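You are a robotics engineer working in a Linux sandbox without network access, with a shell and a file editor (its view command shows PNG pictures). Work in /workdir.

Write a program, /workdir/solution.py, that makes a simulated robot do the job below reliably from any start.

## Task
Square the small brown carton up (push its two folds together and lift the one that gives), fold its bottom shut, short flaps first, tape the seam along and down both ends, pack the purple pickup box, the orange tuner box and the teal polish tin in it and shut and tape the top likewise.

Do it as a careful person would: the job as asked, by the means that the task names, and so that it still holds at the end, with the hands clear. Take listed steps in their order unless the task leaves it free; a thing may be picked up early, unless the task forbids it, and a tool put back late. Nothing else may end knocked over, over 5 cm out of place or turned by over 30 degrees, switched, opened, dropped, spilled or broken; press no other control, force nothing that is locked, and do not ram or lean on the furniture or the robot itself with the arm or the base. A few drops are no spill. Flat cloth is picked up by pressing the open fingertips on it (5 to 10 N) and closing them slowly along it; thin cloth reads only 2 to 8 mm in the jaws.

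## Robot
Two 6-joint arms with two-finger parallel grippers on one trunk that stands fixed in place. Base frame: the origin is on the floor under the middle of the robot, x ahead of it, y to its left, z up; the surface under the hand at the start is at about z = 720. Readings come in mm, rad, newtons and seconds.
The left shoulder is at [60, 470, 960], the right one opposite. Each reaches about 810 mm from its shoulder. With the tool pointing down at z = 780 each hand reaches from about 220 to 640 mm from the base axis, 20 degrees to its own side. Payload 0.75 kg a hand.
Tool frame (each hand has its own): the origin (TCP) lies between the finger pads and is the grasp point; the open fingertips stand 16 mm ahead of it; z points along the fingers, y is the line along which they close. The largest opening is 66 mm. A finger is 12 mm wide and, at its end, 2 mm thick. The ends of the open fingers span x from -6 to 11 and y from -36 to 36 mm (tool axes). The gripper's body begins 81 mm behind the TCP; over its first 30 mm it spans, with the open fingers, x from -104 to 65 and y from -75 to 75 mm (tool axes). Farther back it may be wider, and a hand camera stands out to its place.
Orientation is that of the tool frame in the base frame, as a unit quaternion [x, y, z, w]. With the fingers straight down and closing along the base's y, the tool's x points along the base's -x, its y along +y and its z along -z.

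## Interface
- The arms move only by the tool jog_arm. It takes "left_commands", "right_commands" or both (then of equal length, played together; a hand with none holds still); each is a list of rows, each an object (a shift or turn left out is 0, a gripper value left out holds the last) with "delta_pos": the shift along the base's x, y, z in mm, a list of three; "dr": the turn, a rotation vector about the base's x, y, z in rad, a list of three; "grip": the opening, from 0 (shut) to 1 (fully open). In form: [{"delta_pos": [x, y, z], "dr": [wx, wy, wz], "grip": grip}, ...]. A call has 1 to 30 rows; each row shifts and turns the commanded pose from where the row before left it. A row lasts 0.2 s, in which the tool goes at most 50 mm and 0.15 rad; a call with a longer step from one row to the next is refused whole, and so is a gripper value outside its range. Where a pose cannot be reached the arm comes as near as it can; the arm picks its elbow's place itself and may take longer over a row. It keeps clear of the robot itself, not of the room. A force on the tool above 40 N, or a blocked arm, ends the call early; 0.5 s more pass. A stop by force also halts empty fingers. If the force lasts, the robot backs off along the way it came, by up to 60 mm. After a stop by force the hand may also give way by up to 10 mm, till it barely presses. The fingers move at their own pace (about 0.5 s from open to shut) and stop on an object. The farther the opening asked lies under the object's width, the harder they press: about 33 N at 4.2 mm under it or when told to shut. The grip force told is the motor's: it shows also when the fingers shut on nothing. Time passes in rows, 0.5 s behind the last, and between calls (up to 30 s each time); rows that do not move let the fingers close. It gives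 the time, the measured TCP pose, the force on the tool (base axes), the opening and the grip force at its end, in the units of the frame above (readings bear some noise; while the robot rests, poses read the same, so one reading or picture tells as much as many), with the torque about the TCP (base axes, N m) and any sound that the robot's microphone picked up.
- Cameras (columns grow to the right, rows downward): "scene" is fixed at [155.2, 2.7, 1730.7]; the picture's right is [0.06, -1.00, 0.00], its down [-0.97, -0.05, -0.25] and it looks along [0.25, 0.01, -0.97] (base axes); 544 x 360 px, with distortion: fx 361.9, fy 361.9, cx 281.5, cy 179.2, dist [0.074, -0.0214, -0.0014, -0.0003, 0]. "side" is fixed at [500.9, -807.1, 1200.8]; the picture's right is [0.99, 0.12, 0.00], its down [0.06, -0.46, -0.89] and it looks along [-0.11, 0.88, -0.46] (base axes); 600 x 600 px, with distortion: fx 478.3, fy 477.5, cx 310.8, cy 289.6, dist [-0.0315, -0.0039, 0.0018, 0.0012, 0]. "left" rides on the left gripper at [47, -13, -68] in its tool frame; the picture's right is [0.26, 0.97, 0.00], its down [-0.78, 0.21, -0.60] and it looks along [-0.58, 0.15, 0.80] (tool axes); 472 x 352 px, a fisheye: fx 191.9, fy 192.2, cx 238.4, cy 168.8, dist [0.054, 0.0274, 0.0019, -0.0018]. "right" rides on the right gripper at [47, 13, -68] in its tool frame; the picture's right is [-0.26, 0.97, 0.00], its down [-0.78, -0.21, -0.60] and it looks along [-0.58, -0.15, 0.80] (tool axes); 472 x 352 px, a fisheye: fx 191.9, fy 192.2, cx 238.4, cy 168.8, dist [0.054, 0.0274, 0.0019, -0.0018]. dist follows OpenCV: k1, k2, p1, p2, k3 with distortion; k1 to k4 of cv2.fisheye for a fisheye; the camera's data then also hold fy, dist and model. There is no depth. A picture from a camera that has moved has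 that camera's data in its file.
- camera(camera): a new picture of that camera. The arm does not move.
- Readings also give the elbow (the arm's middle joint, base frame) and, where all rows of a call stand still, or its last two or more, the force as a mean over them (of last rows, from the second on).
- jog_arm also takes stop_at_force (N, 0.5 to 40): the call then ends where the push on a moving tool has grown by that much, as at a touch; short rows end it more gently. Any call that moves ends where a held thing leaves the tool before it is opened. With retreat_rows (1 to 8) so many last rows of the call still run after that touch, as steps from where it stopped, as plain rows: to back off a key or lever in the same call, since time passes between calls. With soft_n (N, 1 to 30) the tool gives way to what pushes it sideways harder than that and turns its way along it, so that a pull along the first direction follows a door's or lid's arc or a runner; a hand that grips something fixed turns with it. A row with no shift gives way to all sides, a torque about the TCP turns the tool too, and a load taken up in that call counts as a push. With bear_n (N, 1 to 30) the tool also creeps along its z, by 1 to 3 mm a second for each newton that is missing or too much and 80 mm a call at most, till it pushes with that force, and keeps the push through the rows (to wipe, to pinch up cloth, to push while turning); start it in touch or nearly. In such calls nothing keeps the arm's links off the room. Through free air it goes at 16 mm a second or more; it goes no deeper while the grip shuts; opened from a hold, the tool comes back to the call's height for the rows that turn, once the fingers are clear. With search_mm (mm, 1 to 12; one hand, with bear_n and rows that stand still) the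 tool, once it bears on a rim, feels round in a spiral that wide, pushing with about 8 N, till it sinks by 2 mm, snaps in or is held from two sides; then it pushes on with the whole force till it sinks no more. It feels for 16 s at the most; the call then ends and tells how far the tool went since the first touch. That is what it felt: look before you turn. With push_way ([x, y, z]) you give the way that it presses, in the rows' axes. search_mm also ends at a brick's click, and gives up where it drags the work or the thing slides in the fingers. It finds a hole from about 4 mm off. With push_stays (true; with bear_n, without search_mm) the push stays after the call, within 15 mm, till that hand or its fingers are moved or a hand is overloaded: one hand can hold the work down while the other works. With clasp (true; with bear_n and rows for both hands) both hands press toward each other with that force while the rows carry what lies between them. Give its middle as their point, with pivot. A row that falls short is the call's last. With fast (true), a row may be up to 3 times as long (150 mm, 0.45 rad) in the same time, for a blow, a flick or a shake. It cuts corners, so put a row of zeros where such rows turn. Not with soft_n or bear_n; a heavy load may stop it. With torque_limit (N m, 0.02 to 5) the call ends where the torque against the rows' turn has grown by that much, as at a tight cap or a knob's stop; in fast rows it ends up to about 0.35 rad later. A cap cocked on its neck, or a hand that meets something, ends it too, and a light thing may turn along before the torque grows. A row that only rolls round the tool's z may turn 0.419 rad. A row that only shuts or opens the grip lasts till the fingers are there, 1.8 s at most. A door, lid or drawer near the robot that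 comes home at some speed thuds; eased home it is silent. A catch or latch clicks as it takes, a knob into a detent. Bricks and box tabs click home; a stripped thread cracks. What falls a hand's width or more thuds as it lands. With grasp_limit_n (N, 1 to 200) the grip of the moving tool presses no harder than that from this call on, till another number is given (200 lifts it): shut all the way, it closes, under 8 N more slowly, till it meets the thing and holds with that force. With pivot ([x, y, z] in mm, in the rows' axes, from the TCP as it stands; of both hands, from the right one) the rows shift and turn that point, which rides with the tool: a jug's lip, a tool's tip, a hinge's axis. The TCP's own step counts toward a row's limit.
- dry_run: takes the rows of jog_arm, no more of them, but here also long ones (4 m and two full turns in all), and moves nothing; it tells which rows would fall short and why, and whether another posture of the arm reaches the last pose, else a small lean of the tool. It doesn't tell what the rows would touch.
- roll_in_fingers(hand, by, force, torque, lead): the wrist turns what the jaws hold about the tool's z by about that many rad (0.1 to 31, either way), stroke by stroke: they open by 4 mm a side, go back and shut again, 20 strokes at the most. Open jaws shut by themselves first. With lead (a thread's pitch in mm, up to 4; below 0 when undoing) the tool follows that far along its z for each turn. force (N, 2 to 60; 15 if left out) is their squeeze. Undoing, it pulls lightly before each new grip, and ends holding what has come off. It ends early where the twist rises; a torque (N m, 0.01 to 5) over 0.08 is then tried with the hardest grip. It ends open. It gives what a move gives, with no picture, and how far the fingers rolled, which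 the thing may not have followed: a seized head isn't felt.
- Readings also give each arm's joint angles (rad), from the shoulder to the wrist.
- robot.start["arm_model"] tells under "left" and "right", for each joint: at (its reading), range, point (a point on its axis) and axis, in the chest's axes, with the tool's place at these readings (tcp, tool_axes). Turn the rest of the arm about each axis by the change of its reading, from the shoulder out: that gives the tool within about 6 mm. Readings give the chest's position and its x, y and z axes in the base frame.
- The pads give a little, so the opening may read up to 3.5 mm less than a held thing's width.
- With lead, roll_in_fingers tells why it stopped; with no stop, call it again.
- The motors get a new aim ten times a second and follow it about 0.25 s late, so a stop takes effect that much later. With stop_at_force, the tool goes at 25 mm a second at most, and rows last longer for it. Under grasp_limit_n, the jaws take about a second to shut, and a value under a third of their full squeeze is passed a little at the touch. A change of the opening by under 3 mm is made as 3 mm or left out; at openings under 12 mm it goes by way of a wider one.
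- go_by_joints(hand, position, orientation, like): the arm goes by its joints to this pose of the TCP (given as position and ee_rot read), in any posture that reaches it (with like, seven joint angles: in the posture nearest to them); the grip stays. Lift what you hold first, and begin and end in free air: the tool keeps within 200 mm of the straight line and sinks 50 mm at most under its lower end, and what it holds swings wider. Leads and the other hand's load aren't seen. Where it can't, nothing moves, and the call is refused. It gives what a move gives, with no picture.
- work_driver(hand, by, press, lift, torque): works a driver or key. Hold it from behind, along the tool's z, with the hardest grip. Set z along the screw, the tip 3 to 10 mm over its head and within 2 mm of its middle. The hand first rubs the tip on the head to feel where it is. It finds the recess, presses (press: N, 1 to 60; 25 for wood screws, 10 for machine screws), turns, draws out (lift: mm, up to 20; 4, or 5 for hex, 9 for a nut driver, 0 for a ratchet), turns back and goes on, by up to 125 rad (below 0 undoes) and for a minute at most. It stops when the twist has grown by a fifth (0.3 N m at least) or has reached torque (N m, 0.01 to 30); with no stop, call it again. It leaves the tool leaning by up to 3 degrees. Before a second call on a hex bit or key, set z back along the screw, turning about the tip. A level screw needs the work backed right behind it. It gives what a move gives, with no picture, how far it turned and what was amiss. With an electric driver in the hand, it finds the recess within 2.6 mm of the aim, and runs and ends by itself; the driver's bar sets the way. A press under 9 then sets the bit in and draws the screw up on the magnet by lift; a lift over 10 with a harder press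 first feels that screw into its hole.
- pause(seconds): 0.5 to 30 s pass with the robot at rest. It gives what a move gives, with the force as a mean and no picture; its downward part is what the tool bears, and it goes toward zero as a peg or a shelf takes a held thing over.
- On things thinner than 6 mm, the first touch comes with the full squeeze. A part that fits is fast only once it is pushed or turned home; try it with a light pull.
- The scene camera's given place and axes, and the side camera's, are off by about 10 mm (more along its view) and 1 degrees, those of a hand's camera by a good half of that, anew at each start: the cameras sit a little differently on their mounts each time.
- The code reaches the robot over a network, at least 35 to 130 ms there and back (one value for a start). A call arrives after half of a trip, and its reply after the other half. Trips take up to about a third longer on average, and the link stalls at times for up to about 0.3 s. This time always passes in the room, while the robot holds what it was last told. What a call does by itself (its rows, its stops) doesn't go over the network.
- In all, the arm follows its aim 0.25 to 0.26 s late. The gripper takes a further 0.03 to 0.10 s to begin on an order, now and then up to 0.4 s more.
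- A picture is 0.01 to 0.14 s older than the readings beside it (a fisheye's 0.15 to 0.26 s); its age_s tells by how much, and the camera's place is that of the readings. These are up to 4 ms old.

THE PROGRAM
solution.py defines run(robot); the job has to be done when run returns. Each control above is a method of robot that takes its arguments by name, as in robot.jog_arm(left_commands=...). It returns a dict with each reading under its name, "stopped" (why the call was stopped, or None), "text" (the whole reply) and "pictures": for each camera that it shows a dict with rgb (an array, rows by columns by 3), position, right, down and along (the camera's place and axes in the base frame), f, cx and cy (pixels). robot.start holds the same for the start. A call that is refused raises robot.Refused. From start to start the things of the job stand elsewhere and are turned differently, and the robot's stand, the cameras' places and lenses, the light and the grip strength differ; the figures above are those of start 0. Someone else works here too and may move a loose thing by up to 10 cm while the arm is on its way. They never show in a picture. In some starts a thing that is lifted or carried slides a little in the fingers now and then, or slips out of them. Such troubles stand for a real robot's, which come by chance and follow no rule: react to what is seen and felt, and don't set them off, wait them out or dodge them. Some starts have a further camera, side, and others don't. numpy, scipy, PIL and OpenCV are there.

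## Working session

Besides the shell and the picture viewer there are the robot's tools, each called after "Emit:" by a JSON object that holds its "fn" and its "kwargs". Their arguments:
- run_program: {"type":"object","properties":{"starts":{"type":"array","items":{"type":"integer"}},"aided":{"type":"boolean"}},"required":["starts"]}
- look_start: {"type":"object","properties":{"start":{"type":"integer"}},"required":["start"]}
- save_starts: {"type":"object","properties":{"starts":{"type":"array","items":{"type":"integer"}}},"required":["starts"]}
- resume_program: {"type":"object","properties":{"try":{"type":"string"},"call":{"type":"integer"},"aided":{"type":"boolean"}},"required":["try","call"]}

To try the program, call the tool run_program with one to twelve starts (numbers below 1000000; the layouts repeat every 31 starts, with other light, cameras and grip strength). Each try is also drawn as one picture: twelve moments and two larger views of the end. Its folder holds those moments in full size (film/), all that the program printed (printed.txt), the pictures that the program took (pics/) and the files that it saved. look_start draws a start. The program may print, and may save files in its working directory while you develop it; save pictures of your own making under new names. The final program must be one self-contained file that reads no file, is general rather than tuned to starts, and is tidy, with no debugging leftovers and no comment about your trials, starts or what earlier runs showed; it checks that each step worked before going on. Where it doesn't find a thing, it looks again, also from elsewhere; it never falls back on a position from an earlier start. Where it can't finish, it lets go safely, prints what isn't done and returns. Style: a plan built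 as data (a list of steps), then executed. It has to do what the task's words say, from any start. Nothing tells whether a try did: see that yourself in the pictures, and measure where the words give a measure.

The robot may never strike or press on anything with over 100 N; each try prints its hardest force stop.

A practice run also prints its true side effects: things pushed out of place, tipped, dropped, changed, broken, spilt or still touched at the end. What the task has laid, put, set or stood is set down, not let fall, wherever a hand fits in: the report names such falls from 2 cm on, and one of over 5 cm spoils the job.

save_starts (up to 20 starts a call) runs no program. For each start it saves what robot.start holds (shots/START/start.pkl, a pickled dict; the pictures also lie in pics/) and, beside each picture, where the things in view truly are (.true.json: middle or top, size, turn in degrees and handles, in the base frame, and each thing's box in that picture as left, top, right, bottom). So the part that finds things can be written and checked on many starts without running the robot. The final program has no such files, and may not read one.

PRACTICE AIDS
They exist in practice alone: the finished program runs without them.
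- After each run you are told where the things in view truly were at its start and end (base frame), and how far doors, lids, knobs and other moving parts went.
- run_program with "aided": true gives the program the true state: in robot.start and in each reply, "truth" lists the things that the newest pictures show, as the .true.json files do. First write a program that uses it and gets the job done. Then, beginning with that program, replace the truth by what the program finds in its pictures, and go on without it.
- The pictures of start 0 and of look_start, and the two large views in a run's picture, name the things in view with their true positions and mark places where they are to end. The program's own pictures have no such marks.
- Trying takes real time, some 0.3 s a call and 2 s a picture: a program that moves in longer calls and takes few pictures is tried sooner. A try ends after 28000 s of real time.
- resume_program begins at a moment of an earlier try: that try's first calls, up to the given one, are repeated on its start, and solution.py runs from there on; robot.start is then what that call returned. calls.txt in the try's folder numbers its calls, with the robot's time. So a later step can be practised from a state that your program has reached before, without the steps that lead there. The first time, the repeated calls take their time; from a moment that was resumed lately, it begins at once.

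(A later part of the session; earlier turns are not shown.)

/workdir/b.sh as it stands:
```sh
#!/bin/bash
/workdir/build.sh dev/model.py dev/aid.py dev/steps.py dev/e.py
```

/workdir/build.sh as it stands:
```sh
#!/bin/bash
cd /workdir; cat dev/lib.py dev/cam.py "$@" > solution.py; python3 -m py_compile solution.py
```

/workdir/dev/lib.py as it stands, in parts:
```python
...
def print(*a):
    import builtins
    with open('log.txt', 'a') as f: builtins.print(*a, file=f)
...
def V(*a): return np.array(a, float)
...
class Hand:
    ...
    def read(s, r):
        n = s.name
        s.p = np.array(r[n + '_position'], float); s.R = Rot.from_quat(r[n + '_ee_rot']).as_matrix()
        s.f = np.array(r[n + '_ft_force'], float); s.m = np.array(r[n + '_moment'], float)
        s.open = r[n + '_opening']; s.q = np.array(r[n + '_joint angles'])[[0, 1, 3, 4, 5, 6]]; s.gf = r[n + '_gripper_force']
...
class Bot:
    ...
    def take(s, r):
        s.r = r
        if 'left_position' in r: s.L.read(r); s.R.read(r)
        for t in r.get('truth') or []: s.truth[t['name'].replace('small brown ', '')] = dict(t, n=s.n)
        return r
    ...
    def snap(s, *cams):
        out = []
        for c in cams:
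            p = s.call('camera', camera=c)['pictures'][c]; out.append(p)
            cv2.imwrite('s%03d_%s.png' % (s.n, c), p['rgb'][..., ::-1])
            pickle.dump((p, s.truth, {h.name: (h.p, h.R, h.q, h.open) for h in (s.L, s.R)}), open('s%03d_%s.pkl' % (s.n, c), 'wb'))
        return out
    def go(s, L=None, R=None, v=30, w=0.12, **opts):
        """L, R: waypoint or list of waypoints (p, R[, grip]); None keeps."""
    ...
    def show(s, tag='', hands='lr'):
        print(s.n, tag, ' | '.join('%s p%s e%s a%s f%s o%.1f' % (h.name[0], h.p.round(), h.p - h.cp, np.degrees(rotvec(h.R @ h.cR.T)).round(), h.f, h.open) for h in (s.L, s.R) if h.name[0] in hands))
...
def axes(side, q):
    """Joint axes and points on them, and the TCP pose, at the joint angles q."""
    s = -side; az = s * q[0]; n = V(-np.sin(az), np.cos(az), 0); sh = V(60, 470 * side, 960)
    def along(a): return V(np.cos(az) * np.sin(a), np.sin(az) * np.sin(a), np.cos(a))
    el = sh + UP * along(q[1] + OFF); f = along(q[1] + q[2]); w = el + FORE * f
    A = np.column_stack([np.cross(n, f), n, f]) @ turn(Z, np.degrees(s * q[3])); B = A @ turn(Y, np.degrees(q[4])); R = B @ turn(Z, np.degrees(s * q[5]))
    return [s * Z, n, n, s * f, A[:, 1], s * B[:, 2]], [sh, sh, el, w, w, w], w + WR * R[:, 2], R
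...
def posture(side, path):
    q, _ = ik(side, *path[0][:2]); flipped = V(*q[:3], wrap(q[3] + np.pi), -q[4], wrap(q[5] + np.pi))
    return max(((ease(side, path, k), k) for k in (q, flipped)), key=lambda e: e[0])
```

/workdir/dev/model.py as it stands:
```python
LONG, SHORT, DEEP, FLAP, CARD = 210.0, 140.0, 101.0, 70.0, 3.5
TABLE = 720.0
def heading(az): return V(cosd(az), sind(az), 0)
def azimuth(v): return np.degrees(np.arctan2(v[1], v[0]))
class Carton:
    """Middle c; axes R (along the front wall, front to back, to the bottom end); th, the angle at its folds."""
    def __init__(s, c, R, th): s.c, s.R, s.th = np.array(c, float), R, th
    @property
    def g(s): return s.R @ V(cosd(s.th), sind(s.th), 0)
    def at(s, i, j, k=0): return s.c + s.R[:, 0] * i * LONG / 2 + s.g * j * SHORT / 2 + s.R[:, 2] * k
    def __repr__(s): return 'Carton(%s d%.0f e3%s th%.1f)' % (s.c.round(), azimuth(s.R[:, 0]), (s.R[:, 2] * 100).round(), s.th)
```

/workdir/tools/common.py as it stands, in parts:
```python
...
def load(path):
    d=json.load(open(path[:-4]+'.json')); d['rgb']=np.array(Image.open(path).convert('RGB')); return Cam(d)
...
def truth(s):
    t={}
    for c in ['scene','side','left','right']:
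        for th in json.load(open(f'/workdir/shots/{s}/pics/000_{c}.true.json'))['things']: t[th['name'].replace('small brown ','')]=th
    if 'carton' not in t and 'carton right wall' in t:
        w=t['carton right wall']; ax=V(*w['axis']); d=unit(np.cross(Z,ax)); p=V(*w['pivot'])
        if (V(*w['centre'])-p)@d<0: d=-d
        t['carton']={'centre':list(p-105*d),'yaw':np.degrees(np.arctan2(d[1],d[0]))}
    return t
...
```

View /workdir/view/m.png

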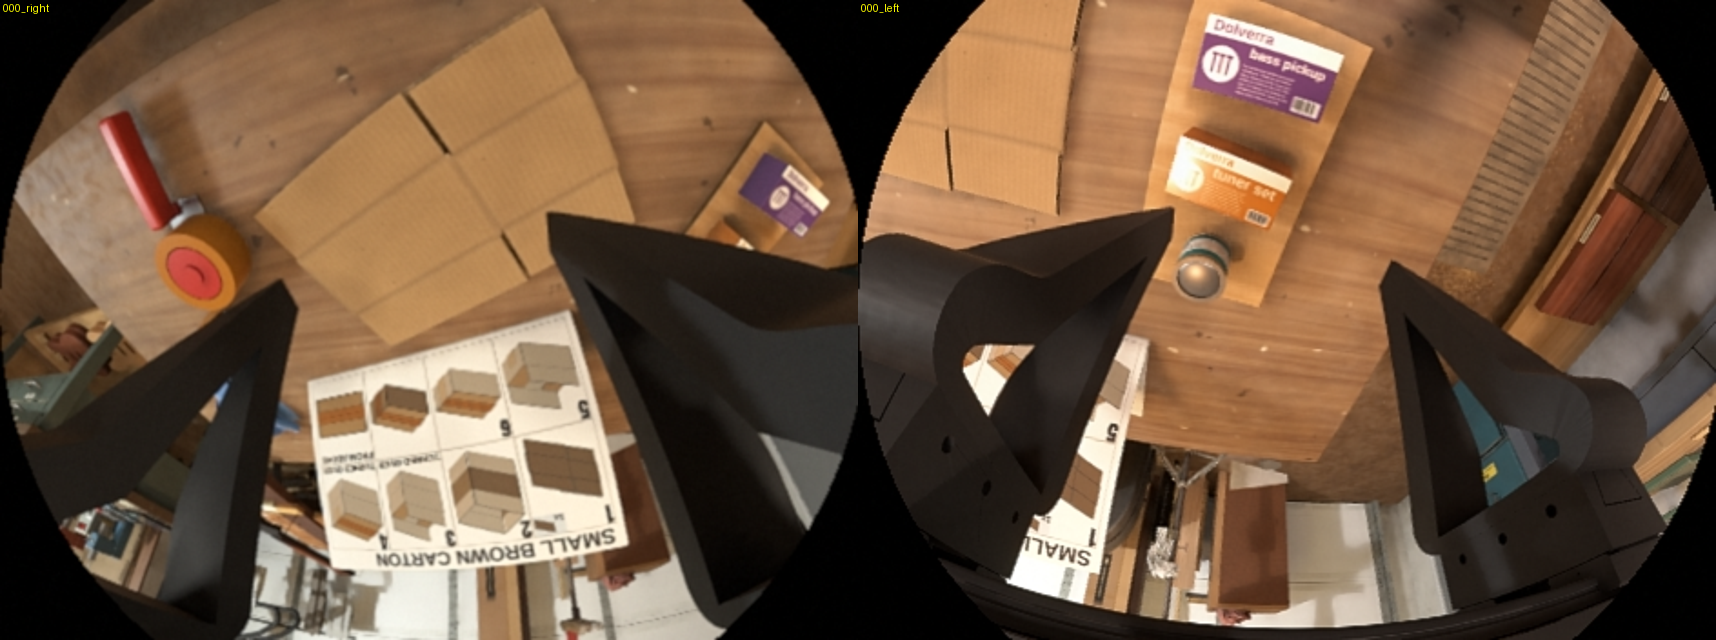

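```bash
mkdir -p /workdir/src && cd /workdir && cat > src/a_geometry.py <<'E'
import re
from dataclasses import dataclass, replace
from itertools import product

import cv2
import numpy as np
from scipy.spatial.transform import Rotation

# ---------------------------------------------------------------------------------------------------------------------
# Geometry. Lengths are in mm, forces in N, and angles in degrees except those of joints.
# ---------------------------------------------------------------------------------------------------------------------
X, Y, Z = np.eye(3)
TABLE = 720.0


def vec(*values):
    return np.array(values, float)


def norm(v):
    return np.linalg.norm(v, axis=-1)


def unit(v):
    return v / (norm(v)[..., None] + 1e-12)


def sind(angle):
    return np.sin(np.radians(angle))


def cosd(angle):
    return np.cos(np.radians(angle))


def wrap(angle, full=360.0):
    return (angle + full / 2) % full - full / 2


def heading(angle):
    return vec(cosd(angle), sind(angle), 0)


def azimuth(v):
    return np.degrees(np.arctan2(v[1], v[0]))


def at_height(p, z):
    return vec(p[0], p[1], z)


def rotation(v):
    """The matrix of a rotation vector in degrees."""
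    return cv2.Rodrigues(np.radians(np.asarray(v, float)))[0]


def turn(axis, angle):
    return rotation(unit(axis) * angle)


def turn_between(a, b):
    """The rotation vector, in degrees, that takes the axes a to the axes b."""
    return Rotation.from_matrix(b @ a.T).as_rotvec(degrees=True)


def aim(toward, tilt, roll=0):
    """Tool axes that point down, tilted toward an azimuth and then rolled about the fingers."""
    return turn(Z, toward) @ turn(Y, 180 - tilt) @ turn(Z, roll)


CORNERS = np.array(list(product((-1, 1), repeat=3)), float)
BOX_FACES = [[0, 1, 3, 2], [4, 5, 7, 6], [0, 1, 5, 4], [2, 3, 7, 6], [0, 2, 6, 4], [1, 3, 7, 5]]
BOX_EDGES = [(i, j) for i in range(8) for j in range(i) if i ^ j in (1, 2, 4)]


@dataclass
class Box:
    middle: np.ndarray
    axes: np.ndarray
    size: np.ndarray

    def corners(self):
        return self.middle + CORNERS * self.size / 2 @ self.axes.T

    def distance(self, points):
        """From the surface to the points; below zero inside."""
        d = np.abs((points - self.middle) @ self.axes) - self.size / 2
        return norm(np.maximum(d, 0)) + np.minimum(d.max(axis=-1), 0)
E
cat > src/c_vision.py <<'E'


# ---------------------------------------------------------------------------------------------------------------------
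# Vision: cameras, and the fit of outline models to the edges in their pictures
# ---------------------------------------------------------------------------------------------------------------------
@dataclass
class Camera:
    place: np.ndarray
    axes: np.ndarray
    focal: np.ndarray
    centre: np.ndarray
    dist: np.ndarray
    fisheye: bool

    @classmethod
    def of(cls, picture):
        u, _, vt = np.linalg.svd(np.column_stack([picture['right'], picture['down'], picture['along']]))
        return cls(vec(*picture['position']), u @ vt, vec(picture['f'], picture.get('fy', picture['f'])),
                   vec(picture['cx'], picture['cy']), vec(*picture.get('dist', [0] * 5)),
                   picture.get('model') == 'fisheye')

    def moved(self, by, about=None):
        """The camera shifted by the first three values and turned by the last three, about itself or a point."""
        about, turned = self.place if about is None else about, rotation(by[3:6])
        return replace(self, place=about + by[:3] + turned @ (self.place - about), axes=turned @ self.axes)

    def pixel(self, points):
        q, k = (points - self.place) @ self.axes, self.dist
        if self.fisheye:
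            r = norm(q[..., :2]) + 1e-9
            t = np.arctan2(r, q[..., 2])
            d = q[..., :2] * (t * np.polyval([*k[3::-1], 1], np.minimum(t * t, 3)) / r)[..., None]
        else:
            d = q[..., :2] / np.maximum(q[..., 2:], 1e-3)
            x, y = d[..., 0], d[..., 1]
            r2 = np.minimum(x * x + y * y, 2)
            skew = np.stack([2 * k[2] * x * y + k[3] * (r2 + 2 * x * x), k[2] * (r2 + 2 * y * y) + 2 * k[3] * x * y], -1)
            d = d * np.polyval([k[4], k[1], k[0], 1], r2)[..., None] + skew
        return d * self.focal + self.centre

    def ray(self, pixels):
        want = (np.asarray(pixels, float) - self.centre) / self.focal
        d = want.copy()
        for _ in range(25):
            r = norm(d)[..., None] + 1e-9
            q = np.concatenate([d * np.sin(r) / r, np.cos(r)] if self.fisheye else [d, np.ones_like(r)], -1)
            way = unit(q) @ self.axes.T
            d = d + 0.6 * (want - (self.pixel(self.place + way * 100) - self.centre) / self.focal)
        return way

    def on_level(self, pixels, z):
        way = self.ray(pixels)
        return self.place + way * ((z - self.place[2]) / way[..., 2])[..., None]


def sample(image, pixels):
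    """The image's values at pixel positions of any shape; zero outside it."""
    flat = np.clip(pixels, -1e4, 1e4).astype(np.float32).reshape(-1, 2)
    padded = np.resize(flat, (-(-len(flat) // 1024), 1024, 2))
    values = cv2.remap(image, padded, None, cv2.INTER_LINEAR).reshape(-1, *image.shape[2:])
    return values[:len(flat)].reshape(pixels.shape[:-1] + image.shape[2:])


class View:
    """A picture with its camera. Its marks are tone, yellowness and strength of colour, which shadows leave alone."""

    def __init__(self, picture):
        self.camera, self.rgb = Camera.of(picture), picture['rgb']
        red, green, blue = np.log(cv2.GaussianBlur(self.rgb.astype(np.float32), (0, 0), 0.7) + 6).transpose(2, 0, 1)
        self.tone, self.redness, self.yellowness = (red + green + blue) / 3, red - green, green - blue
        self.marks = np.dstack([self.tone, 2.0 * self.yellowness - 2.4 * self.redness, 0.5 * (red - blue)])
        self.usable = np.ones(self.tone.shape, np.float32)
        self.usable[:3] = self.usable[-3:] = self.usable[:, :3] = self.usable[:, -3:] = 0

    def leave_out(self, mask, margin=2):
        self.usable[cv2.dilate(mask.astype(np.uint8), np.ones((2 * margin + 1,) * 2, np.uint8)) > 0] = 0

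    def edge_strength(self, pixels, normals, offsets):
        """How much like an edge the picture is, from 0 to 1, at the offsets across each piece of outline."""
        along = normals[..., ::-1] * (1, -1)
        grid = pixels[:, None] + normals[:, None] * offsets[:, None]
        change = sum(sample(self.marks, grid + (along * a + normals * 0.8)[:, None])
                     - sample(self.marks, grid + (along * a - normals * 0.8)[:, None]) for a in (-3, -1, 1, 3)) / 4
        size = norm(change)
        crest = (size >= np.roll(size, 1, 1)) & (size >= np.roll(size, -1, 1))
        crest[:, 0] = crest[:, -1] = False
        return crest * size ** 2 / (size ** 2 + 0.07 ** 2) * (sample(self.usable, grid) > 0.99)


@dataclass
class Outline:
    """Straight edges that may show in a picture, and the parallelograms that may hide them."""
    edges: np.ndarray
    faces: np.ndarray

    def __add__(self, other):
        return Outline(np.concatenate([self.edges, other.edges]), np.concatenate([self.faces, other.faces]))

    @classmethod
    def of_box(cls, box):
        corners = box.corners()
        return cls(corners[BOX_EDGES], corners[BOX_FACES])

    @classmethod
    def of_faces(cls, faces):
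        faces = np.array(faces)
        return cls(np.stack([faces, np.roll(faces, -1, 1)], 2).reshape(-1, 2, 3), faces)

    @classmethod
    def of_drum(cls, middle, axes, radius, length, eye):
        """A cylinder along the third of the axes, as seen from the eye."""
        local = (eye - middle) @ axes
        graze = np.degrees(np.arccos(min(1, radius / (norm(local[:2]) + 1e-9))))
        angles = azimuth(local) + np.r_[np.arange(0, 360, 22.5), graze, -graze]
        ring = np.column_stack([cosd(angles), sind(angles)]) @ axes[:, :2].T * radius
        low, high = middle + ring - axes[:, 2] * length / 2, middle + ring + axes[:, 2] * length / 2
        i, j = np.arange(16), np.arange(1, 17) % 16
        edges = [np.stack(pair, 1) for pair in ((low[i], low[j]), (high[i], high[j]), (low[16:], high[16:]))]
        return cls(np.concatenate(edges), np.stack([low[i], low[j], high[j], high[i]], 1))

    def points(self, which, share):
        return self.edges[which, 0] + (self.edges[which, 1] - self.edges[which, 0]) * share[:, None]

    def hides(self, eye, points):
        origin, a, b = self.faces[:, 0], self.faces[:, 1] - self.faces[:, 0], self.faces[:, 3] - self.faces[:, 0]
        normal, way = np.cross(a, b), points - eye
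        reach = ((origin - eye) * normal).sum(1) / (way @ normal.T + 1e-9)
        hit = eye + way[:, None] * reach[..., None] - origin
        area = (normal ** 2).sum(1)
        u, v = (hit * np.cross(b, normal)).sum(2) / area, (hit * np.cross(normal, a)).sum(2) / area
        ahead = (reach > 0) & ((1 - reach) * norm(way)[:, None] > 4)
        return (ahead & (u > 0) & (u < 1) & (v > 0) & (v < 1)).any(1)

    def pieces(self, view, camera, step=7):
        """The pieces of the edges that show: their edge, their place along it, their pixel and their normal."""
        ends = camera.pixel(self.edges)
        counts = np.clip(np.round(norm(ends[:, 1] - ends[:, 0]) / step), 1, 40).astype(int)
        which = np.repeat(np.arange(len(counts)), counts)
        share = np.concatenate([(np.arange(n) + 0.5) / n for n in counts])
        points = self.points(which, share)
        pixels = camera.pixel(points)
        along = camera.pixel(self.points(which, share + 0.01)) - pixels
        shown = (sample(view.usable, pixels) > 0.99) & ~self.hides(camera.place, points)
        shown &= norm(along) * 100 / counts[which] > 1.5
        return which[shown], share[shown], pixels[shown], unit(along[shown, ::-1] * (1, -1))


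@dataclass
class Fit:
    values: np.ndarray
    match: float
    count: int
    doubt: np.ndarray
    score: float


def fit(model, guess, spread, blurs=(4, 3, 2, 1.5, 1, 0.8, 0.7), start=None):
    """Move the model's values, known to within the spread, till its outlines lie on edges.

    The model gives a list of (view, camera, outline) for any values. The blurs, in pixels, narrow round by round."""
    guess, spread = np.array(guess, float), np.array(spread, float)
    values, free = np.array(guess if start is None else start, float), np.flatnonzero(spread)
    for blur in blurs:
        nudged = [model(values + np.eye(len(values))[i] * spread[i] * 0.01) for i in free]
        offsets = np.linspace(-1, 1, 4 * int(2.5 * blur + 1) + 1) * int(2.5 * blur + 1)
        normal, pull, found = np.eye(len(free)), (guess - values)[free] / spread[free], [np.zeros(0)]
        for k, (view, camera, outline) in enumerate(model(values)):
            which, share, pixels, normals = outline.pieces(view, camera)
            if not len(which):
                continue
            likely = view.edge_strength(pixels, normals, offsets) * np.exp(-0.5 * (offsets / blur) ** 2)
            total = likely.sum(1)
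            miss = likely @ offsets / (total + 1e-9)
            slope = np.array([((m[k][1].pixel(m[k][2].points(which, share)) - pixels) * normals).sum(1) * 100
                              for m in nudged]).T
            weight = total / (total + 0.25) / (blur ** 2 + 0.5)
            normal, pull = normal + slope.T @ (slope * weight[:, None]), pull + slope.T @ (weight * miss)
            found.append(np.minimum(total, 1))
        values[free] += np.linalg.solve(normal, pull) * spread[free]
    found, doubt = np.concatenate(found), np.zeros(len(values))
    doubt[free] = np.sqrt(np.diag(np.linalg.inv(normal))) * spread[free]
    score = np.log((found + 0.15) / 0.4).sum() - 0.5 * (((values - guess)[free] / spread[free]) ** 2).sum()
    return Fit(values, found.sum() / max(len(found), 1), len(found), doubt, score)
E
cat > tools/env2.py <<'E'
import glob as _g, json, pickle, os, sys, time
for _f in sorted(_g.glob('/workdir/src/[a-y]_*.py')): exec(compile(open(_f).read(), _f, 'exec'), globals())
np.set_printoptions(precision=1, suppress=True, linewidth=200)
def start(s): return pickle.load(open(f'/workdir/shots/{s}/start.pkl', 'rb'))
def truth0(s):
    t = {}
    for c in ['scene', 'side', 'left', 'right']:
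        for th in json.load(open(f'/workdir/shots/{s}/pics/000_{c}.true.json'))['things']: t[th['name'].replace('small brown ', '')] = th
    return t
def draw(view, cam, outline, scale=2, im=None, colour=(0, 255, 255)):
    if im is None: im = cv2.resize(view.rgb, None, fx=scale, fy=scale, interpolation=cv2.INTER_CUBIC)
    _, _, px, n = outline.pieces(view, cam, 5)
    for p in (px + 0.5) * scale - 0.5: cv2.circle(im, (int(p[0] * 16), int(p[1] * 16)), 14, colour, -1, cv2.LINE_AA, 4)
    return im
def sheet(ims, cols, path='/workdir/view/m.png'):
    h = max(i.shape[0] for i in ims); w = max(i.shape[1] for i in ims); o = np.zeros((h * -(-len(ims) // cols), w * cols, 3), np.uint8)
    for k, i in enumerate(ims): o[k // cols * h:k // cols * h + i.shape[0], k % cols * w:k % cols * w + i.shape[1]] = i
    cv2.imwrite(path, o[..., ::-1])
def label(im, t): im = np.ascontiguousarray(im); cv2.putText(im, str(t), (3, 13), 0, 0.45, (255, 255, 0)); return im
E
cat > tools/t_hand.py <<'E'
exec(open('/workdir/tools/env2.py').read())
def flat(t):
    P = [vec(*v['pivot']) for k, v in t.items() if 'pivot' in v]; w = t.get('carton right wall'); c = t['carton']
    yaw = c['yaw']; A = [azimuth(v['axis']) for k, v in t.items() if 'axis' in v]; yaw = yaw + np.mean([wrap(a - yaw, 90) for a in A])
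    d = heading(yaw); n = np.cross(Z, d); o = vec(*c['centre']); o[2] = 0
    def p(a, b, z): return o + d * a + n * b + Z * z
    F = [[p(-105, -120.5, 725), p(245, -120.5, 730), p(245, 120.5, 730), p(-105, 120.5, 725)]]
    O = Outline.of_faces(F); O.edges = np.concatenate([O.edges, [[p(35, s * 52, 728), p(35, s * 119, 728)] for s in (-1, 1)]]); return O
ims = []; E = []
for s in range(31):
    r = start(s); t = truth0(s)
    if 'carton' not in t: continue
    O = flat(t)
    for k in ('order board', 'purple pickup box', 'orange tuner box'):
        if k in t: O = O + Outline.of_box(Box(vec(*t[k]['centre']), turn(Z, t[k]['yaw']), vec(*t[k]['size'])))
    for c in ('left', 'right', 'scene'):
        v = View(r['pictures'][c]); v.leave_out((v.tone < np.median(v.tone[v.tone > 4]) - 0.55) & (v.redness + v.yellowness < 0.45), 2); p = vec(*r[c + '_position']) if c != 'scene' else None
        model = lambda x: [(v, v.camera.moved(x, p), O)]; sp = [8] * 3 + [3] * 3 if p is not None else [12] * 3 + [1] * 3
        best = max((fit(model, np.zeros(6), sp, (5, 4, 3), start=np.r_[0, 0, 0, a]) for a in np.r_[np.zeros((1, 3)), CORNERS * sp[3] * 0.8]), key=lambda f: f.score)
        f = fit(model, np.zeros(6), sp, (3, 2, 2, 1.5, 1, 1, 0.8, 0.7), start=best.values)
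        print(s, c[0], f.values, 'm%.2f n%d' % (f.match, f.count), f.doubt.round(1)[[0, 3]], end=' | ' if c != 'scene' else '\n')
        if s in (7, 11): ims.append(draw(v, *model(f.values)[0][1:], 1.2))
sheet(ims, 3)
E
time python3 tools/t_hand.py | sed 's/  */ /g; s/\[ /[/g'
```

```text
0 l [0.6 -7.6 1.6 3.8 -2.5 2.2] m0.72 n186 [2.3 0.3] | 0 r [-9.9 -23.3 5. -1.5 -5.1 3. ] m0.31 n171 [3.3 0.2] | 0 s [1.8 -7.8 4.1 -0.8 -0.7 -0.1] m0.64 n161 [7.8 0.4]
4 l [6.4 -2.3 5.7 -2.1 1.3 3.1] m0.65 n174 [1.5 0.3] | 4 r [9.3 -10.8 -8.9 0.3 2.9 -2.4] m0.52 n178 [1.5 0.2] | 4 s [-0.7 1.9 4.6 0.9 -0.5 -0.8] m0.76 n147 [8.7 0.4]
5 l [4. -4.3 -1.9 4.8 -2.4 -0.8] m0.75 n132 [1.9 0.2] | 5 r [2.2 -4.4 0.9 -2.2 -2.8 6.5] m0.57 n133 [3.7 0.2] | 5 s [-2.9 0.1 -0.8 0.2 0.8 0.6] m0.71 n182 [7.4 0.3]
6 l [-3.1 1.8 -0.6 1.7 -0.9 -1.9] m0.73 n201 [1.3 0.1] | 6 r [-5.9 3.5 -1.8 3.2 -2.2 -2.2] m0.54 n186 [1.5 0.1] | 6 s [0.1 3.1 -15.1 -0. -0.1 -0.9] m0.71 n111 [9.5 0.5]
7 l [-3.9 -2.2 4.1 2.9 -0.5 -1.4] m0.70 n209 [1.4 0.2] | 7 r [6.1 8.9 -12.2 -1.6 -4.6 1.6] m0.59 n152 [2.1 0.1] | 7 s [4.4 -3.8 9.6 0.3 0.1 -0.8] m0.75 n186 [6.5 0.3]
8 l [1.1 6.2 -2.3 1.1 -0.1 2.1] m0.74 n155 [1.6 0.2] | 8 r [12.2 5.9 2.8 3.4 0.3 -2.8] m0.33 n211 [2.5 0.2] | 8 s [3. 0.2 -4.8 -0.3 -0.3 0.2] m0.67 n172 [7.8 0.4]
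9 l [7.4 2.4 -10. -1. 1.1 0.8] m0.59 n183 [2.1 0.2] | 9 r [2.6 -6. 2.3 1.3 1.6 -0.9] m0.62 n194 [2.4 0.2] | 9 s [-1.2 9.5 -5.7 -0.1 -0.1 -0.3] m0.71 n197 [7.5 0.3]
11 l [-0.3 -0.2 11.1 2.9 -1.1 -0.5] m0.77 n165 [1.2 0.2] | 11 r [-6.1 -0.6 -1.2 0.5 -0.4 -0.7] m0.55 n150 [1.7 0.2] | 11 s [8.4 -16.2 -7.7 -0.2 1.6 0.6] m0.68 n210 [5.3 0.3]
12 l [9.5 -3.5 -10.5 2.8 -3.3 2.5] m0.77 n196 [1.7 0.2] | 12 r [6. -5.4 -0.7 0. 3.1 -0.5] m0.59 n220 [2. 0.2] | 12 s [8.7 3.7 -10.4 0.4 -0.3 -0.5] m0.68 n157 [8.8 0.3]
13 l [1.3 2.4 3.8 0.2 2.4 0.5] m0.74 n191 [1.1 0.2] | 13 r [-0.3 1.2 0.8 -1.9 -3.6 4.8] m0.67 n182 [1.3 0.1] | 13 s [0.2 -0.7 21.1 0.5 1.1 0.7] m0.67 n169 [6.5 0.4]
14 l [-5. -0.5 1.5 -0.4 -0.1 -2.9] m0.69 n183 [2.1 0.1] | 14 r [10.2 -0.1 -6.2 1.6 1.5 -1.1] m0.53 n168 [2.8 0.2] | 14 s [3.4 1.5 9.6 0.8 0. 0.1] m0.51 n163 [7.6 0.3]
15 l [-2.3 -0.8 0.6 1.1 -2.2 1.8] m0.67 n167 [2.6 0.2] | 15 r [6.1 -19.5 -4.6 -1.7 1.5 -0.4] m0.52 n165 [2.8 0.2] | 15 s [-0.5 -1.1 -11.9 0. -0.1 0.2] m0.46 n164 [7.8 0.3]
16 l [-1.7 1.2 6.6 3.5 -1.2 -2.8] m0.60 n163 [1.8 0.2] | 16 r [15.5 -12.9 -12.8 -1. 2.3 -0.8] m0.54 n122 [2.4 0.3] | 16 s [-1. -15. 4.9 -0.2 0.6 -0.2] m0.65 n191 [6.9 0.4]
17 l [-13.8 -12.5 -1.4 0.5 -4.7 0.5] m0.36 n184 [2.5 0.2] | 17 r [-3.1 -1.7 6.7 0.8 -2.9 0.6] m0.66 n95 [2.3 0.2] | 17 s [-19.5 -15.6 1.4 -0.9 -0.3 1.3] m0.35 n186 [6.8 0.4]
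18 l [-0.6 -2.4 -0.2 0.4 -0. 0.7] m0.70 n155 [2. 0.2] | 18 r [5.7 -4.9 -0.2 -0.6 -0.1 -0.4] m0.60 n166 [1.4 0.1] | 18 s [-3.5 -10.2 -13.3 -0.2 0.9 -0.2] m0.67 n202 [6.6 0.3]
19 l [-7.8 -5.3 8.9 -2.5 0.2 0.8] m0.69 n206 [1.7 0.1] | 19 r [5.8 -4.4 6.7 -0.4 0.6 2.7] m0.66 n172 [2.3 0.2] | 19 s [2.1 -4.2 7.8 -0.9 -0.3 -0.2] m0.71 n132 [10.1 0.4]
20 l [-6.2 -5.3 -5.2 -0.9 0.2 1.1] m0.59 n187 [1.5 0.2] | 20 r [6.4 5.2 -0.9 0.3 0.6 -4.9] m0.55 n167 [1.8 0.2] | 20 s [-4.4 -8. 2.2 -0.1 -0.7 1.2] m0.70 n169 [7. 0.3]
21 l [7.1 7.3 -9.1 0.9 -0.2 1.7] m0.67 n166 [2.1 0.2] | 21 r [20.8 -5.7 -16. 2.8 1.4 -2. ] m0.59 n133 [1.5 0.2] | 21 s [-7.6 4.9 10.5 -0.4 0.5 0.4] m0.61 n181 [7.9 0.3]
23 l [-7.9 -0.3 7.8 0.7 -1.8 3.1] m0.70 n202 [1.3 0.1] | 23 r [-5.5 8.1 -0.6 2.8 0. -4.8] m0.68 n143 [2.9 0.3] | 23 s [-0.9 1.7 -10.2 0.8 0.9 -0.9] m0.69 n194 [6.6 0.3]
24 l [11.7 2.9 2.7 1.4 2.5 3. ] m0.70 n168 [1.1 0.2] | 24 r [11.6 8.6 0.9 0.2 1. 2.3] m0.38 n175 [2.7 0.2] | 24 s [1.8 -0.7 7.3 -0.3 -0.1 -0.1] m0.75 n126 [8.8 0.4]
25 l [-4.5 -6. 4.1 -1.9 -0.8 2.2] m0.69 n197 [1. 0.1] | 25 r [6.5 -4.9 4.6 -3.8 -3.1 2.9] m0.59 n155 [2.6 0.2] | 25 s [-4.6 -0.3 4.4 -0.7 -0.3 -0.3] m0.74 n120 [7. 0.3]
26 l [-1.1 -8.3 -2.3 -2.9 0.7 -0.3] m0.58 n190 [2.3 0.2] | 26 r [6. -7.4 -2.2 0.9 0.6 0.4] m0.64 n143 [3.2 0.2] | 26 s [2.9 -2.4 7.3 0.8 0. -0.5] m0.69 n145 [8. 0.3]
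27 l [10.9 4.5 -0.7 2.5 -1. -2.3] m0.69 n98 [3.2 0.2] | 27 r [17.6 7.4 13.2 1.3 -0.4 -1.3] m0.37 n118 [2.6 0.2] | 27 s [2.8 -3.7 -15.4 -0.4 0.6 0.2] m0.65 n101 [8.6 0.4]
28 l [2.5 5.8 10.4 1. -1.5 -7. ] m0.74 n186 [1.6 0.2] | 28 r [-2.8 2.1 7.9 2.9 3.3 2.1] m0.65 n178 [2.4 0.2] | 28 s [-0.9 -15.6 17.2 0.8 -0.3 -1.3] m0.61 n168 [6.1 0.3]
29 l [0.7 -10.4 1.1 -2.8 -1.9 -1.3] m0.71 n151 [1.2 0.2] | 29 r [-12.7 9.8 -13.6 2.5 -0.9 -2.7] m0.30 n190 [1.5 0.2] | 29 s [5.7 -6.3 -3.2 0.4 -0. 0.1] m0.70 n151 [7.1 0.4]
30 l [0.3 -5.2 1.5 -0.9 -1.5 -1.4] m0.61 n170 [1.3 0.2] | 30 r [5.3 -3.2 2. -0.2 1.6 1.4] m0.58 n188 [2.3 0.2] | 30 s [1.7 -2.6 11.2 -1.2 0.4 -0.6] m0.64 n131 [10.2 0.4]
real	0m9.508s
user	0m9.187s
sys	0m0.197s
```

View /workdir/view/m.png

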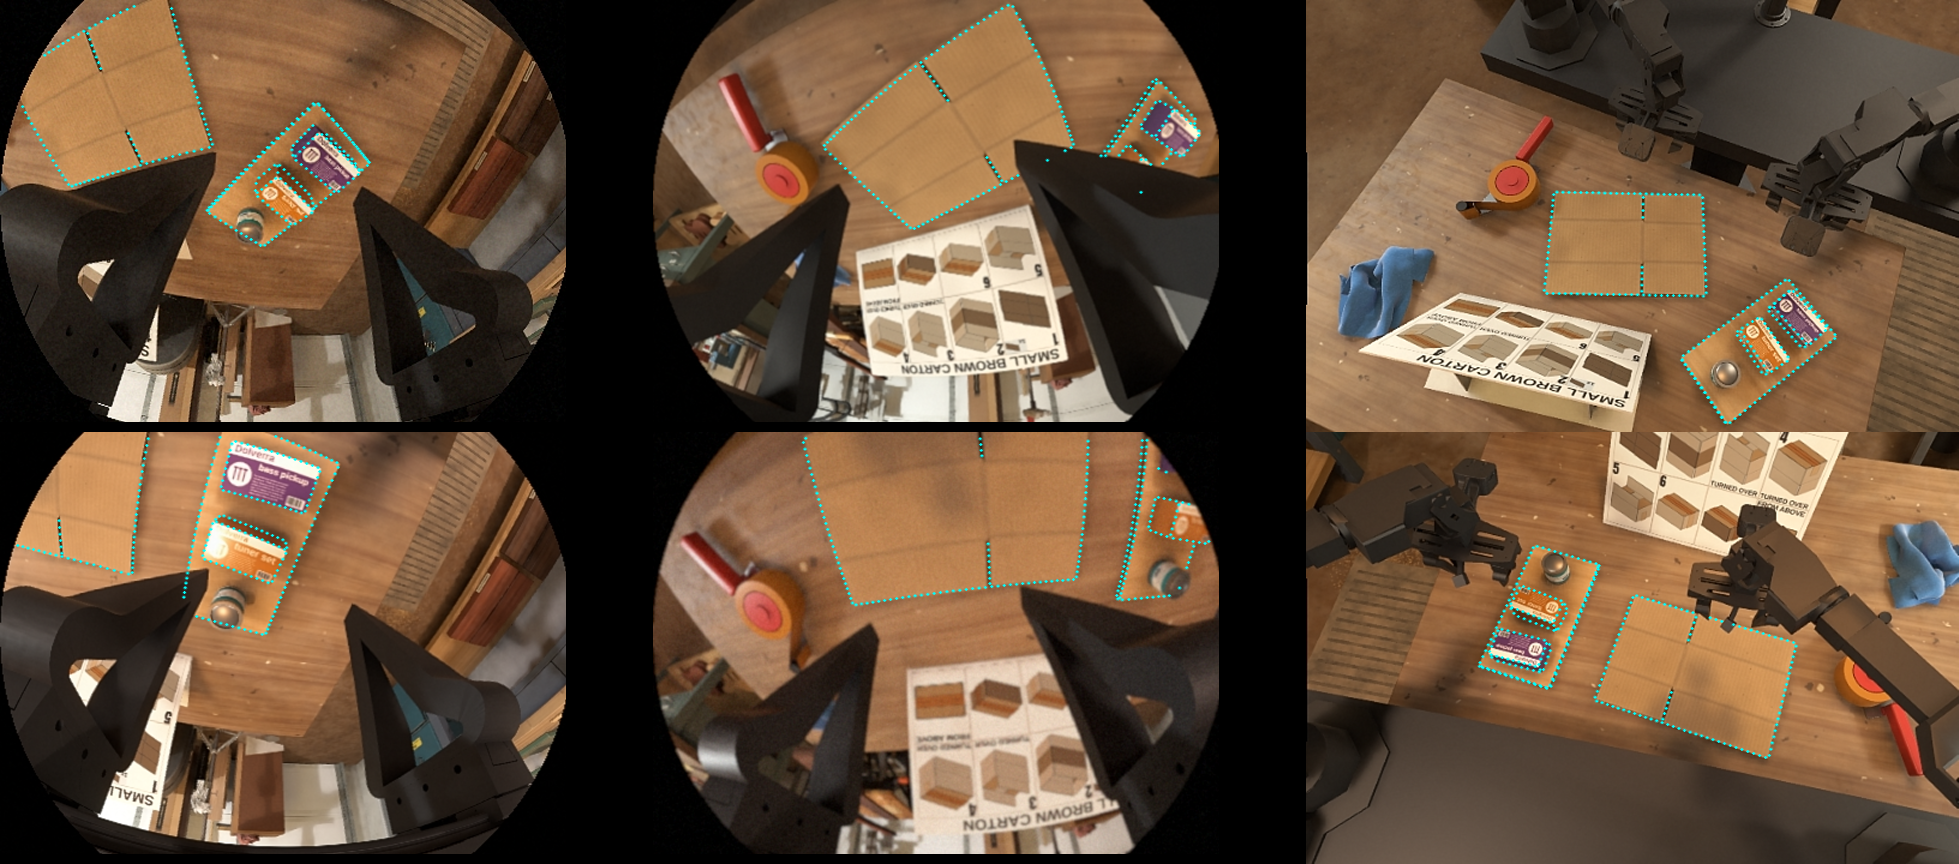

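```bash
cd /workdir
cat > dev/e.py <<'E'
def main(b):
    rng = np.random.default_rng(3); b.strict = False
    for h, targets in ((b.R, [V(380, -130, 725)]), (b.L, [V(360, -30, 725), V(400, 150, 725)])):
        for k in (b.L, b.R): b.go(**{k.name[0].upper(): (k.cp * V(1, 1, 0) + Z * 1060, None)})
        o = b.L if h is b.R else b.R; b.reach(o, [(V(270, 430 * o.side, 1070), aim(-20 * o.side, 10))], 1); n = 0
        while n < 16:
            t = targets[n % len(targets)]; Rg = aim(rng.uniform(-180, 180), rng.uniform(0, 55), rng.uniform(-180, 180))
            p = t - Rg @ unit(V(-0.3, 0.08 * h.side, 0.95)) * rng.uniform(260, 340) - Rg @ V(47, 0, -68); w = p - Rg[:, 2] * 200
            sc, q = posture(h.side, [(p, Rg)])
            if sc < 0.15 or p[2] < 900 or max(p[0], w[0]) > 480 or p[0] < 260 or abs(q[4]) < 0.3: continue
            try:
                b.go(**{h.name[0].upper(): (h.cp * V(1, 1, 0) + Z * max(h.cp[2], 960), None)})
                b.reach(h, [(p * V(1, 1, 0) + Z * max(p[2], 960), Rg), (p, Rg)], 1)
            except Exception as e: print(str(e)[:80]); continue
            b.go(**{h.name[0].upper(): (p, Rg)}); b.snap(h.name); b.show('', h.name[0]); n += 1
        b.snap('scene')
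E
./b.sh
```

```text
(no output)
```

Emit:
{"fn": "run_program", "kwargs": {"starts": [5,28,0], "aided": true}}

```text
start 5: the program ran to its end; ended at 195 s after 149 calls; force stops 0; side effects: none; picture: runs/060_start5/film.png
truly, at the start (base frame, mm): small brown carton middle [304.0, -135.0, 722.0], turned -76.0 degrees; purple pickup box middle [299.0, 251.0, 749.0], turned 19.0 degrees; small brown carton inside top [261.0, -145.0, 793.0], turned -76.0 degrees; orange tuner box middle [326.0, 160.0, 751.0], turned 12.0 degrees; teal polish tin middle [353.0, 69.0, 754.0], turned 16.0 degrees; order board middle [326.0, 160.0, 724.0], turned 16.0 degrees; small brown carton left top flap middle [376.0, -81.0, 728.0], turned to 0.0 degrees (shut 90.0, open 0.0); small brown carton front top flap middle [388.0, -115.0, 722.0], turned to 0.0 degrees (shut 90.0, open 0.0); small brown carton left wall middle [296.0, -101.0, 728.0], turned to 2.0 degrees (shut 90.0, open 0.0); small brown carton back wall middle [337.0, -271.0, 731.0], turned to 178.0 degrees (shut 90.0, open 0.0); small brown carton back top flap middle [421.0, -250.0, 731.0], turned to 0.0 degrees (shut 90.0, open 0.0); small brown carton right wall middle [345.0, -305.0, 724.0], turned to 2.0 degrees (shut 90.0, open 0.0); small brown carton back bottom flap middle [253.0, -291.0, 731.0], turned to 0.0 degrees (shut 90.0, open 0.0); small brown carton right bottom flap middle [265.0, -324.0, 724.0], turned to -0.0 degrees (shut 90.0, open 0.0); small brown carton front bottom flap middle [220.0, -155.0, 722.0], turned to 0.0 degrees (shut 90.0, open 0.0); small brown carton left bottom flap middle [215.0, -120.0, 728.0], turned to 0.0 degrees (shut 90.0, open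 0.0)
truly, at the end (base frame, mm): small brown carton middle [304.0, -135.0, 722.0], turned -76.0 degrees; purple pickup box middle [299.0, 251.0, 749.0], turned 19.0 degrees; small brown carton inside top [261.0, -145.0, 793.0], turned -76.0 degrees; orange tuner box middle [326.0, 160.0, 751.0], turned 12.0 degrees; teal polish tin middle [353.0, 69.0, 754.0], turned 16.0 degrees; order board middle [326.0, 160.0, 724.0], turned 16.0 degrees; red tape gun middle [376.0, -459.0, 749.0], turned -19.0 degrees; small brown carton left top flap middle [376.0, -81.0, 728.0], turned to 0.0 degrees (shut 90.0, open 0.0); small brown carton right bottom flap middle [265.0, -324.0, 724.0], turned to -0.0 degrees (shut 90.0, open 0.0); small brown carton back bottom flap middle [253.0, -291.0, 731.0], turned to 0.0 degrees (shut 90.0, open 0.0); small brown carton right wall middle [345.0, -305.0, 724.0], turned to 2.0 degrees (shut 90.0, open 0.0); small brown carton front top flap middle [388.0, -115.0, 722.0], turned to 0.0 degrees (shut 90.0, open 0.0); small brown carton back wall middle [337.0, -271.0, 731.0], turned to 178.0 degrees (shut 90.0, open 0.0); small brown carton left wall middle [296.0, -101.0, 728.0], turned to 2.0 degrees (shut 90.0, open 0.0); small brown carton back top flap middle [421.0, -250.0, 731.0], turned to 0.0 degrees (shut 90.0, open 0.0); small brown carton left bottom flap middle [215.0, -120.0, 728.0], turned to 0.0 degrees (shut 90.0, open 0.0)
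truly, parts that move: small brown carton left top flap turns from 90 (shut) to 0 (open) degrees: 0 at the start, 0 to 0 on the way, 0 at the end; small brown carton front top flap turns from 90 (shut) to 0 (open) degrees: 0 at the start, 0 to 0 on the way, 0 at the end; small brown carton left wall turns from 90 (shut) to 0 (open) degrees: 2 at the start, 2 to 2 on the way, 2 at the end; small brown carton back wall turns from 90 (shut) to 0 (open) degrees: 178 at the start, 178 to 178 on the way, 178 at the end; small brown carton back top flap turns from 90 (shut) to 0 (open) degrees: 0 at the start, 0 to 0 on the way, 0 at the end; small brown carton right wall turns from 90 (shut) to 0 (open) degrees: 2 at the start, 2 to 2 on the way, 2 at the end; small brown carton back bottom flap turns from 90 (shut) to 0 (open) degrees: 0 at the start, 0 to 0 on the way, 0 at the end; small brown carton right bottom flap turns from 90 (shut) to 0 (open) degrees: -0 at the start, -0 to -0 on the way, -0 at the end

start 28: the program ran to its end; ended at 177 s after 148 calls; force stops 0; side effects: none; picture: runs/060_start28/film.png
truly, at the start (base frame, mm): small brown carton middle [358.0, -152.0, 722.0], turned -98.0 degrees; purple pickup box middle [338.0, 170.0, 749.0], turned 66.0 degrees; small brown carton inside top [314.0, -146.0, 793.0], turned -98.0 degrees; orange tuner box middle [423.0, 127.0, 751.0], turned 59.0 degrees; teal polish tin middle [508.0, 84.0, 754.0], turned 63.0 degrees; order board middle [423.0, 127.0, 724.0], turned 63.0 degrees; small brown carton left bottom flap middle [281.0, -106.0, 728.0], turned to 0.0 degrees (shut 90.0, open 0.0); small brown carton left wall middle [363.0, -117.0, 728.0], turned to 2.0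 degrees (shut 90.0, open 0.0); small brown carton front bottom flap middle [272.0, -140.0, 722.0], turned to 0.0 degrees (shut 90.0, open 0.0); small brown carton back bottom flap middle [253.0, -279.0, 731.0], turned to 0.0 degrees (shut 90.0, open 0.0); small brown carton back wall middle [339.0, -290.0, 731.0], turned to 178.0 degrees (shut 90.0, open 0.0); small brown carton left top flap middle [444.0, -128.0, 728.0], turned to 0.0 degrees (shut 90.0, open 0.0); small brown carton front top flap middle [443.0, -164.0, 722.0], turned to 0.0 degrees (shut 90.0, open 0.0); small brown carton right bottom flap middle [252.0, -314.0, 724.0], turned to -0.0 degrees (shut 90.0, open 0.0); small brown carton right wall middle [334.0, -325.0, 724.0], turned to 2.0 degrees (shut 90.0, open 0.0); small brown carton back top flap middle [424.0, -302.0, 731.0], turned to 0.0 degrees (shut 90.0, open 0.0)
truly, at the end (base frame, mm): purple pickup box middle [338.0, 170.0, 749.0], turned 66.0 degrees; small brown carton inside top [314.0, -146.0, 793.0], turned -98.0 degrees; orange tuner box middle [423.0, 127.0, 751.0], turned 59.0 degrees; teal polish tin middle [508.0, 84.0, 754.0], turned 63.0 degrees; order board middle [423.0, 127.0, 724.0], turned 63.0 degrees; small brown carton right bottom flap middle [252.0, -314.0, 724.0], turned to -0.0 degrees (shut 90.0, open 0.0); small brown carton right wall middle [334.0, -325.0, 724.0], turned to 2.0 degrees (shut 90.0, open 0.0); red tape gun middle [398.0, -505.0, 749.0], turned -18.0 degrees; small brown carton back bottom flap middle [253.0, -279.0, 731.0], turned to 0.0 degrees (shut 90.0, open 0.0); small brown carton back wall middle [339.0, -290.0, 731.0], turned to 178.0 degrees (shut 90.0, open 0.0); small brown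 carton left wall middle [363.0, -117.0, 728.0], turned to 2.0 degrees (shut 90.0, open 0.0); small brown carton left top flap middle [444.0, -128.0, 728.0], turned to 0.0 degrees (shut 90.0, open 0.0); small brown carton right top flap middle [416.0, -336.0, 724.0], turned to -0.0 degrees (shut 90.0, open 0.0); small brown carton left bottom flap middle [281.0, -106.0, 728.0], turned to 0.0 degrees (shut 90.0, open 0.0); small brown carton back top flap middle [424.0, -302.0, 731.0], turned to 0.0 degrees (shut 90.0, open 0.0); small brown carton front top flap middle [443.0, -164.0, 722.0], turned to 0.0 degrees (shut 90.0, open 0.0)
truly, parts that move: small brown carton left bottom flap turns from 90 (shut) to 0 (open) degrees: 0 at the start, 0 to 0 on the way, 0 at the end; small brown carton left wall turns from 90 (shut) to 0 (open) degrees: 2 at the start, 2 to 2 on the way, 2 at the end; small brown carton front bottom flap turns from 90 (shut) to 0 (open) degrees: 0 at the start, 0 to 0 on the way, 0 at the end; small brown carton back bottom flap turns from 90 (shut) to 0 (open) degrees: 0 at the start, 0 to 0 on the way, 0 at the end; small brown carton back wall turns from 90 (shut) to 0 (open) degrees: 178 at the start, 178 to 178 on the way, 178 at the end; small brown carton left top flap turns from 90 (shut) to 0 (open) degrees: 0 at the start, 0 to 0 on the way, 0 at the end; small brown carton front top flap turns from 90 (shut) to 0 (open) degrees: 0 at the start, 0 to 0 on the way, 0 at the end; small brown carton right bottom flap turns from 90 (shut) to 0 (open) degrees: -0 at the start, -0 to -0 on the way, -0 at the end

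start 0: the program ran to its end; ended at 187 s after 148 calls; force stops 0; side effects: none; picture: runs/060_start0/film.png
truly, at the start (base frame, mm): small brown carton middle [357.0, -93.0, 722.0], turned -82.0 degrees; purple pickup box middle [366.0, 298.0, 749.0], turned 46.0 degrees; small brown carton inside top [313.0, -99.0, 793.0], turned -82.0 degrees; orange tuner box middle [431.0, 228.0, 751.0], turned 39.0 degrees; teal polish tin middle [496.0, 158.0, 754.0], turned 43.0 degrees; small brown carton left wall middle [352.0, -58.0, 728.0], turned to 2.0 degrees (shut 90.0, open 0.0); order board middle [431.0, 228.0, 724.0], turned 43.0 degrees; small brown carton left bottom flap middle [270.0, -70.0, 728.0], turned to 0.0 degrees (shut 90.0, open 0.0); small brown carton front bottom flap middle [271.0, -105.0, 722.0], turned to 0.0 degrees (shut 90.0, open 0.0); small brown carton left top flap middle [433.0, -46.0, 728.0], turned to 0.0 degrees (shut 90.0, open 0.0); small brown carton front top flap middle [442.0, -80.0, 722.0], turned to 0.0 degrees (shut 90.0, open 0.0); small brown carton back wall middle [377.0, -231.0, 731.0], turned to 178.0 degrees (shut 90.0, open 0.0); small brown carton back bottom flap middle [291.0, -243.0, 731.0], turned to 0.0 degrees (shut 90.0, open 0.0); small brown carton back top flap middle [462.0, -219.0, 731.0], turned to 0.0 degrees (shut 90.0, open 0.0); small brown carton right wall middle [382.0, -266.0, 724.0], turned to 2.0 degrees (shut 90.0, open 0.0); small brown carton right bottom flap middle [300.0, -278.0, 724.0], turned to -0.0 degrees (shut 90.0, open 0.0)
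truly, at the end (base frame, mm): small brown carton middle [357.0, -93.0, 722.0], turned -82.0 degrees; purple pickup box middle [366.0, 298.0, 749.0], turned 46.0 degrees; small brown carton inside top [313.0, -99.0, 793.0], turned -82.0 degrees; orange tuner box middle [431.0, 228.0, 751.0], turned 39.0 degrees; teal polish tin middle [496.0, 158.0, 754.0], turned 43.0 degrees; order board middle [431.0, 228.0, 724.0], turned 43.0 degrees; small brown carton left top flap middle [433.0, -46.0, 728.0], turned to 0.0 degrees (shut 90.0, open 0.0); small brown carton left wall middle [352.0, -58.0, 728.0], turned to 2.0 degrees (shut 90.0, open 0.0); small brown carton front top flap middle [442.0, -80.0, 722.0], turned to 0.0 degrees (shut 90.0, open 0.0); red tape gun middle [378.0, -535.0, 749.0], turned -15.0 degrees; small brown carton left bottom flap middle [270.0, -70.0, 728.0], turned to 0.0 degrees (shut 90.0, open 0.0); small brown carton right bottom flap middle [300.0, -278.0, 724.0], turned to -0.0 degrees (shut 90.0, open 0.0); small brown carton back bottom flap middle [291.0, -243.0, 731.0], turned to 0.0 degrees (shut 90.0, open 0.0); small brown carton front bottom flap middle [271.0, -105.0, 722.0], turned to 0.0 degrees (shut 90.0, open 0.0); small brown carton right wall middle [382.0, -266.0, 724.0], turned to 2.0 degrees (shut 90.0, open 0.0); small brown carton back wall middle [377.0, -231.0, 731.0], turned to 178.0 degrees (shut 90.0, open 0.0)
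truly, parts that move: small brown carton left wall turns from 90 (shut) to 0 (open) degrees: 2 at the start, 2 to 2 on the way, 2 at the end; small brown carton left bottom flap turns from 90 (shut) to 0 (open) degrees: 0 at the start, 0 to 0 on the way, 0 at the end; small brown carton front bottom flap turns from 90 (shut) to 0 (open) degrees: 0 at the start, 0 to 0 on the way, 0 at the end; small brown carton left top flap turns from 90 (shut) to 0 (open) degrees: 0 at the start, 0 to 0 on the way, 0 at the end; small brown carton front top flap turns from 90 (shut) to 0 (open) degrees: 0 at the start, 0 to 0 on the way, 0 at the end; small brown carton back wall turns from 90 (shut) to 0 (open) degrees: 178 at the start, 178 to 178 on the way, 178 at the end; small brown carton back bottom flap turns from 90 (shut) to 0 (open) degrees: 0 at the start, 0 to 0 on the way, 0 at the end; small brown carton back top flap turns from 90 (shut) to 0 (open) degrees: 0 at the start, 0 to 0 on the way, 0 at the end
```

```bash
cd /workdir; for r in runs/06*; do echo $r; tail -1 $r/calls.txt; grep -c . $r/log.txt; grep -E '!|Error|efus' $r/log.txt | cut -c1-200 | head -5; stat -c '%y' $r/solution.py $r/log.txt; done
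```

```text
runs/060_start0
148 187.0 s camera
44
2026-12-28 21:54:08.306602321 +0000
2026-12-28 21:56:36.579153554 +0000
runs/060_start28
148 177.2 s camera
44
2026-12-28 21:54:07.258405101 +0000
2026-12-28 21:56:26.765031804 +0000
runs/060_start5
149 194.5 s camera
45
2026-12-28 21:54:08.804400297 +0000
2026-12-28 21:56:42.997650885 +0000
```

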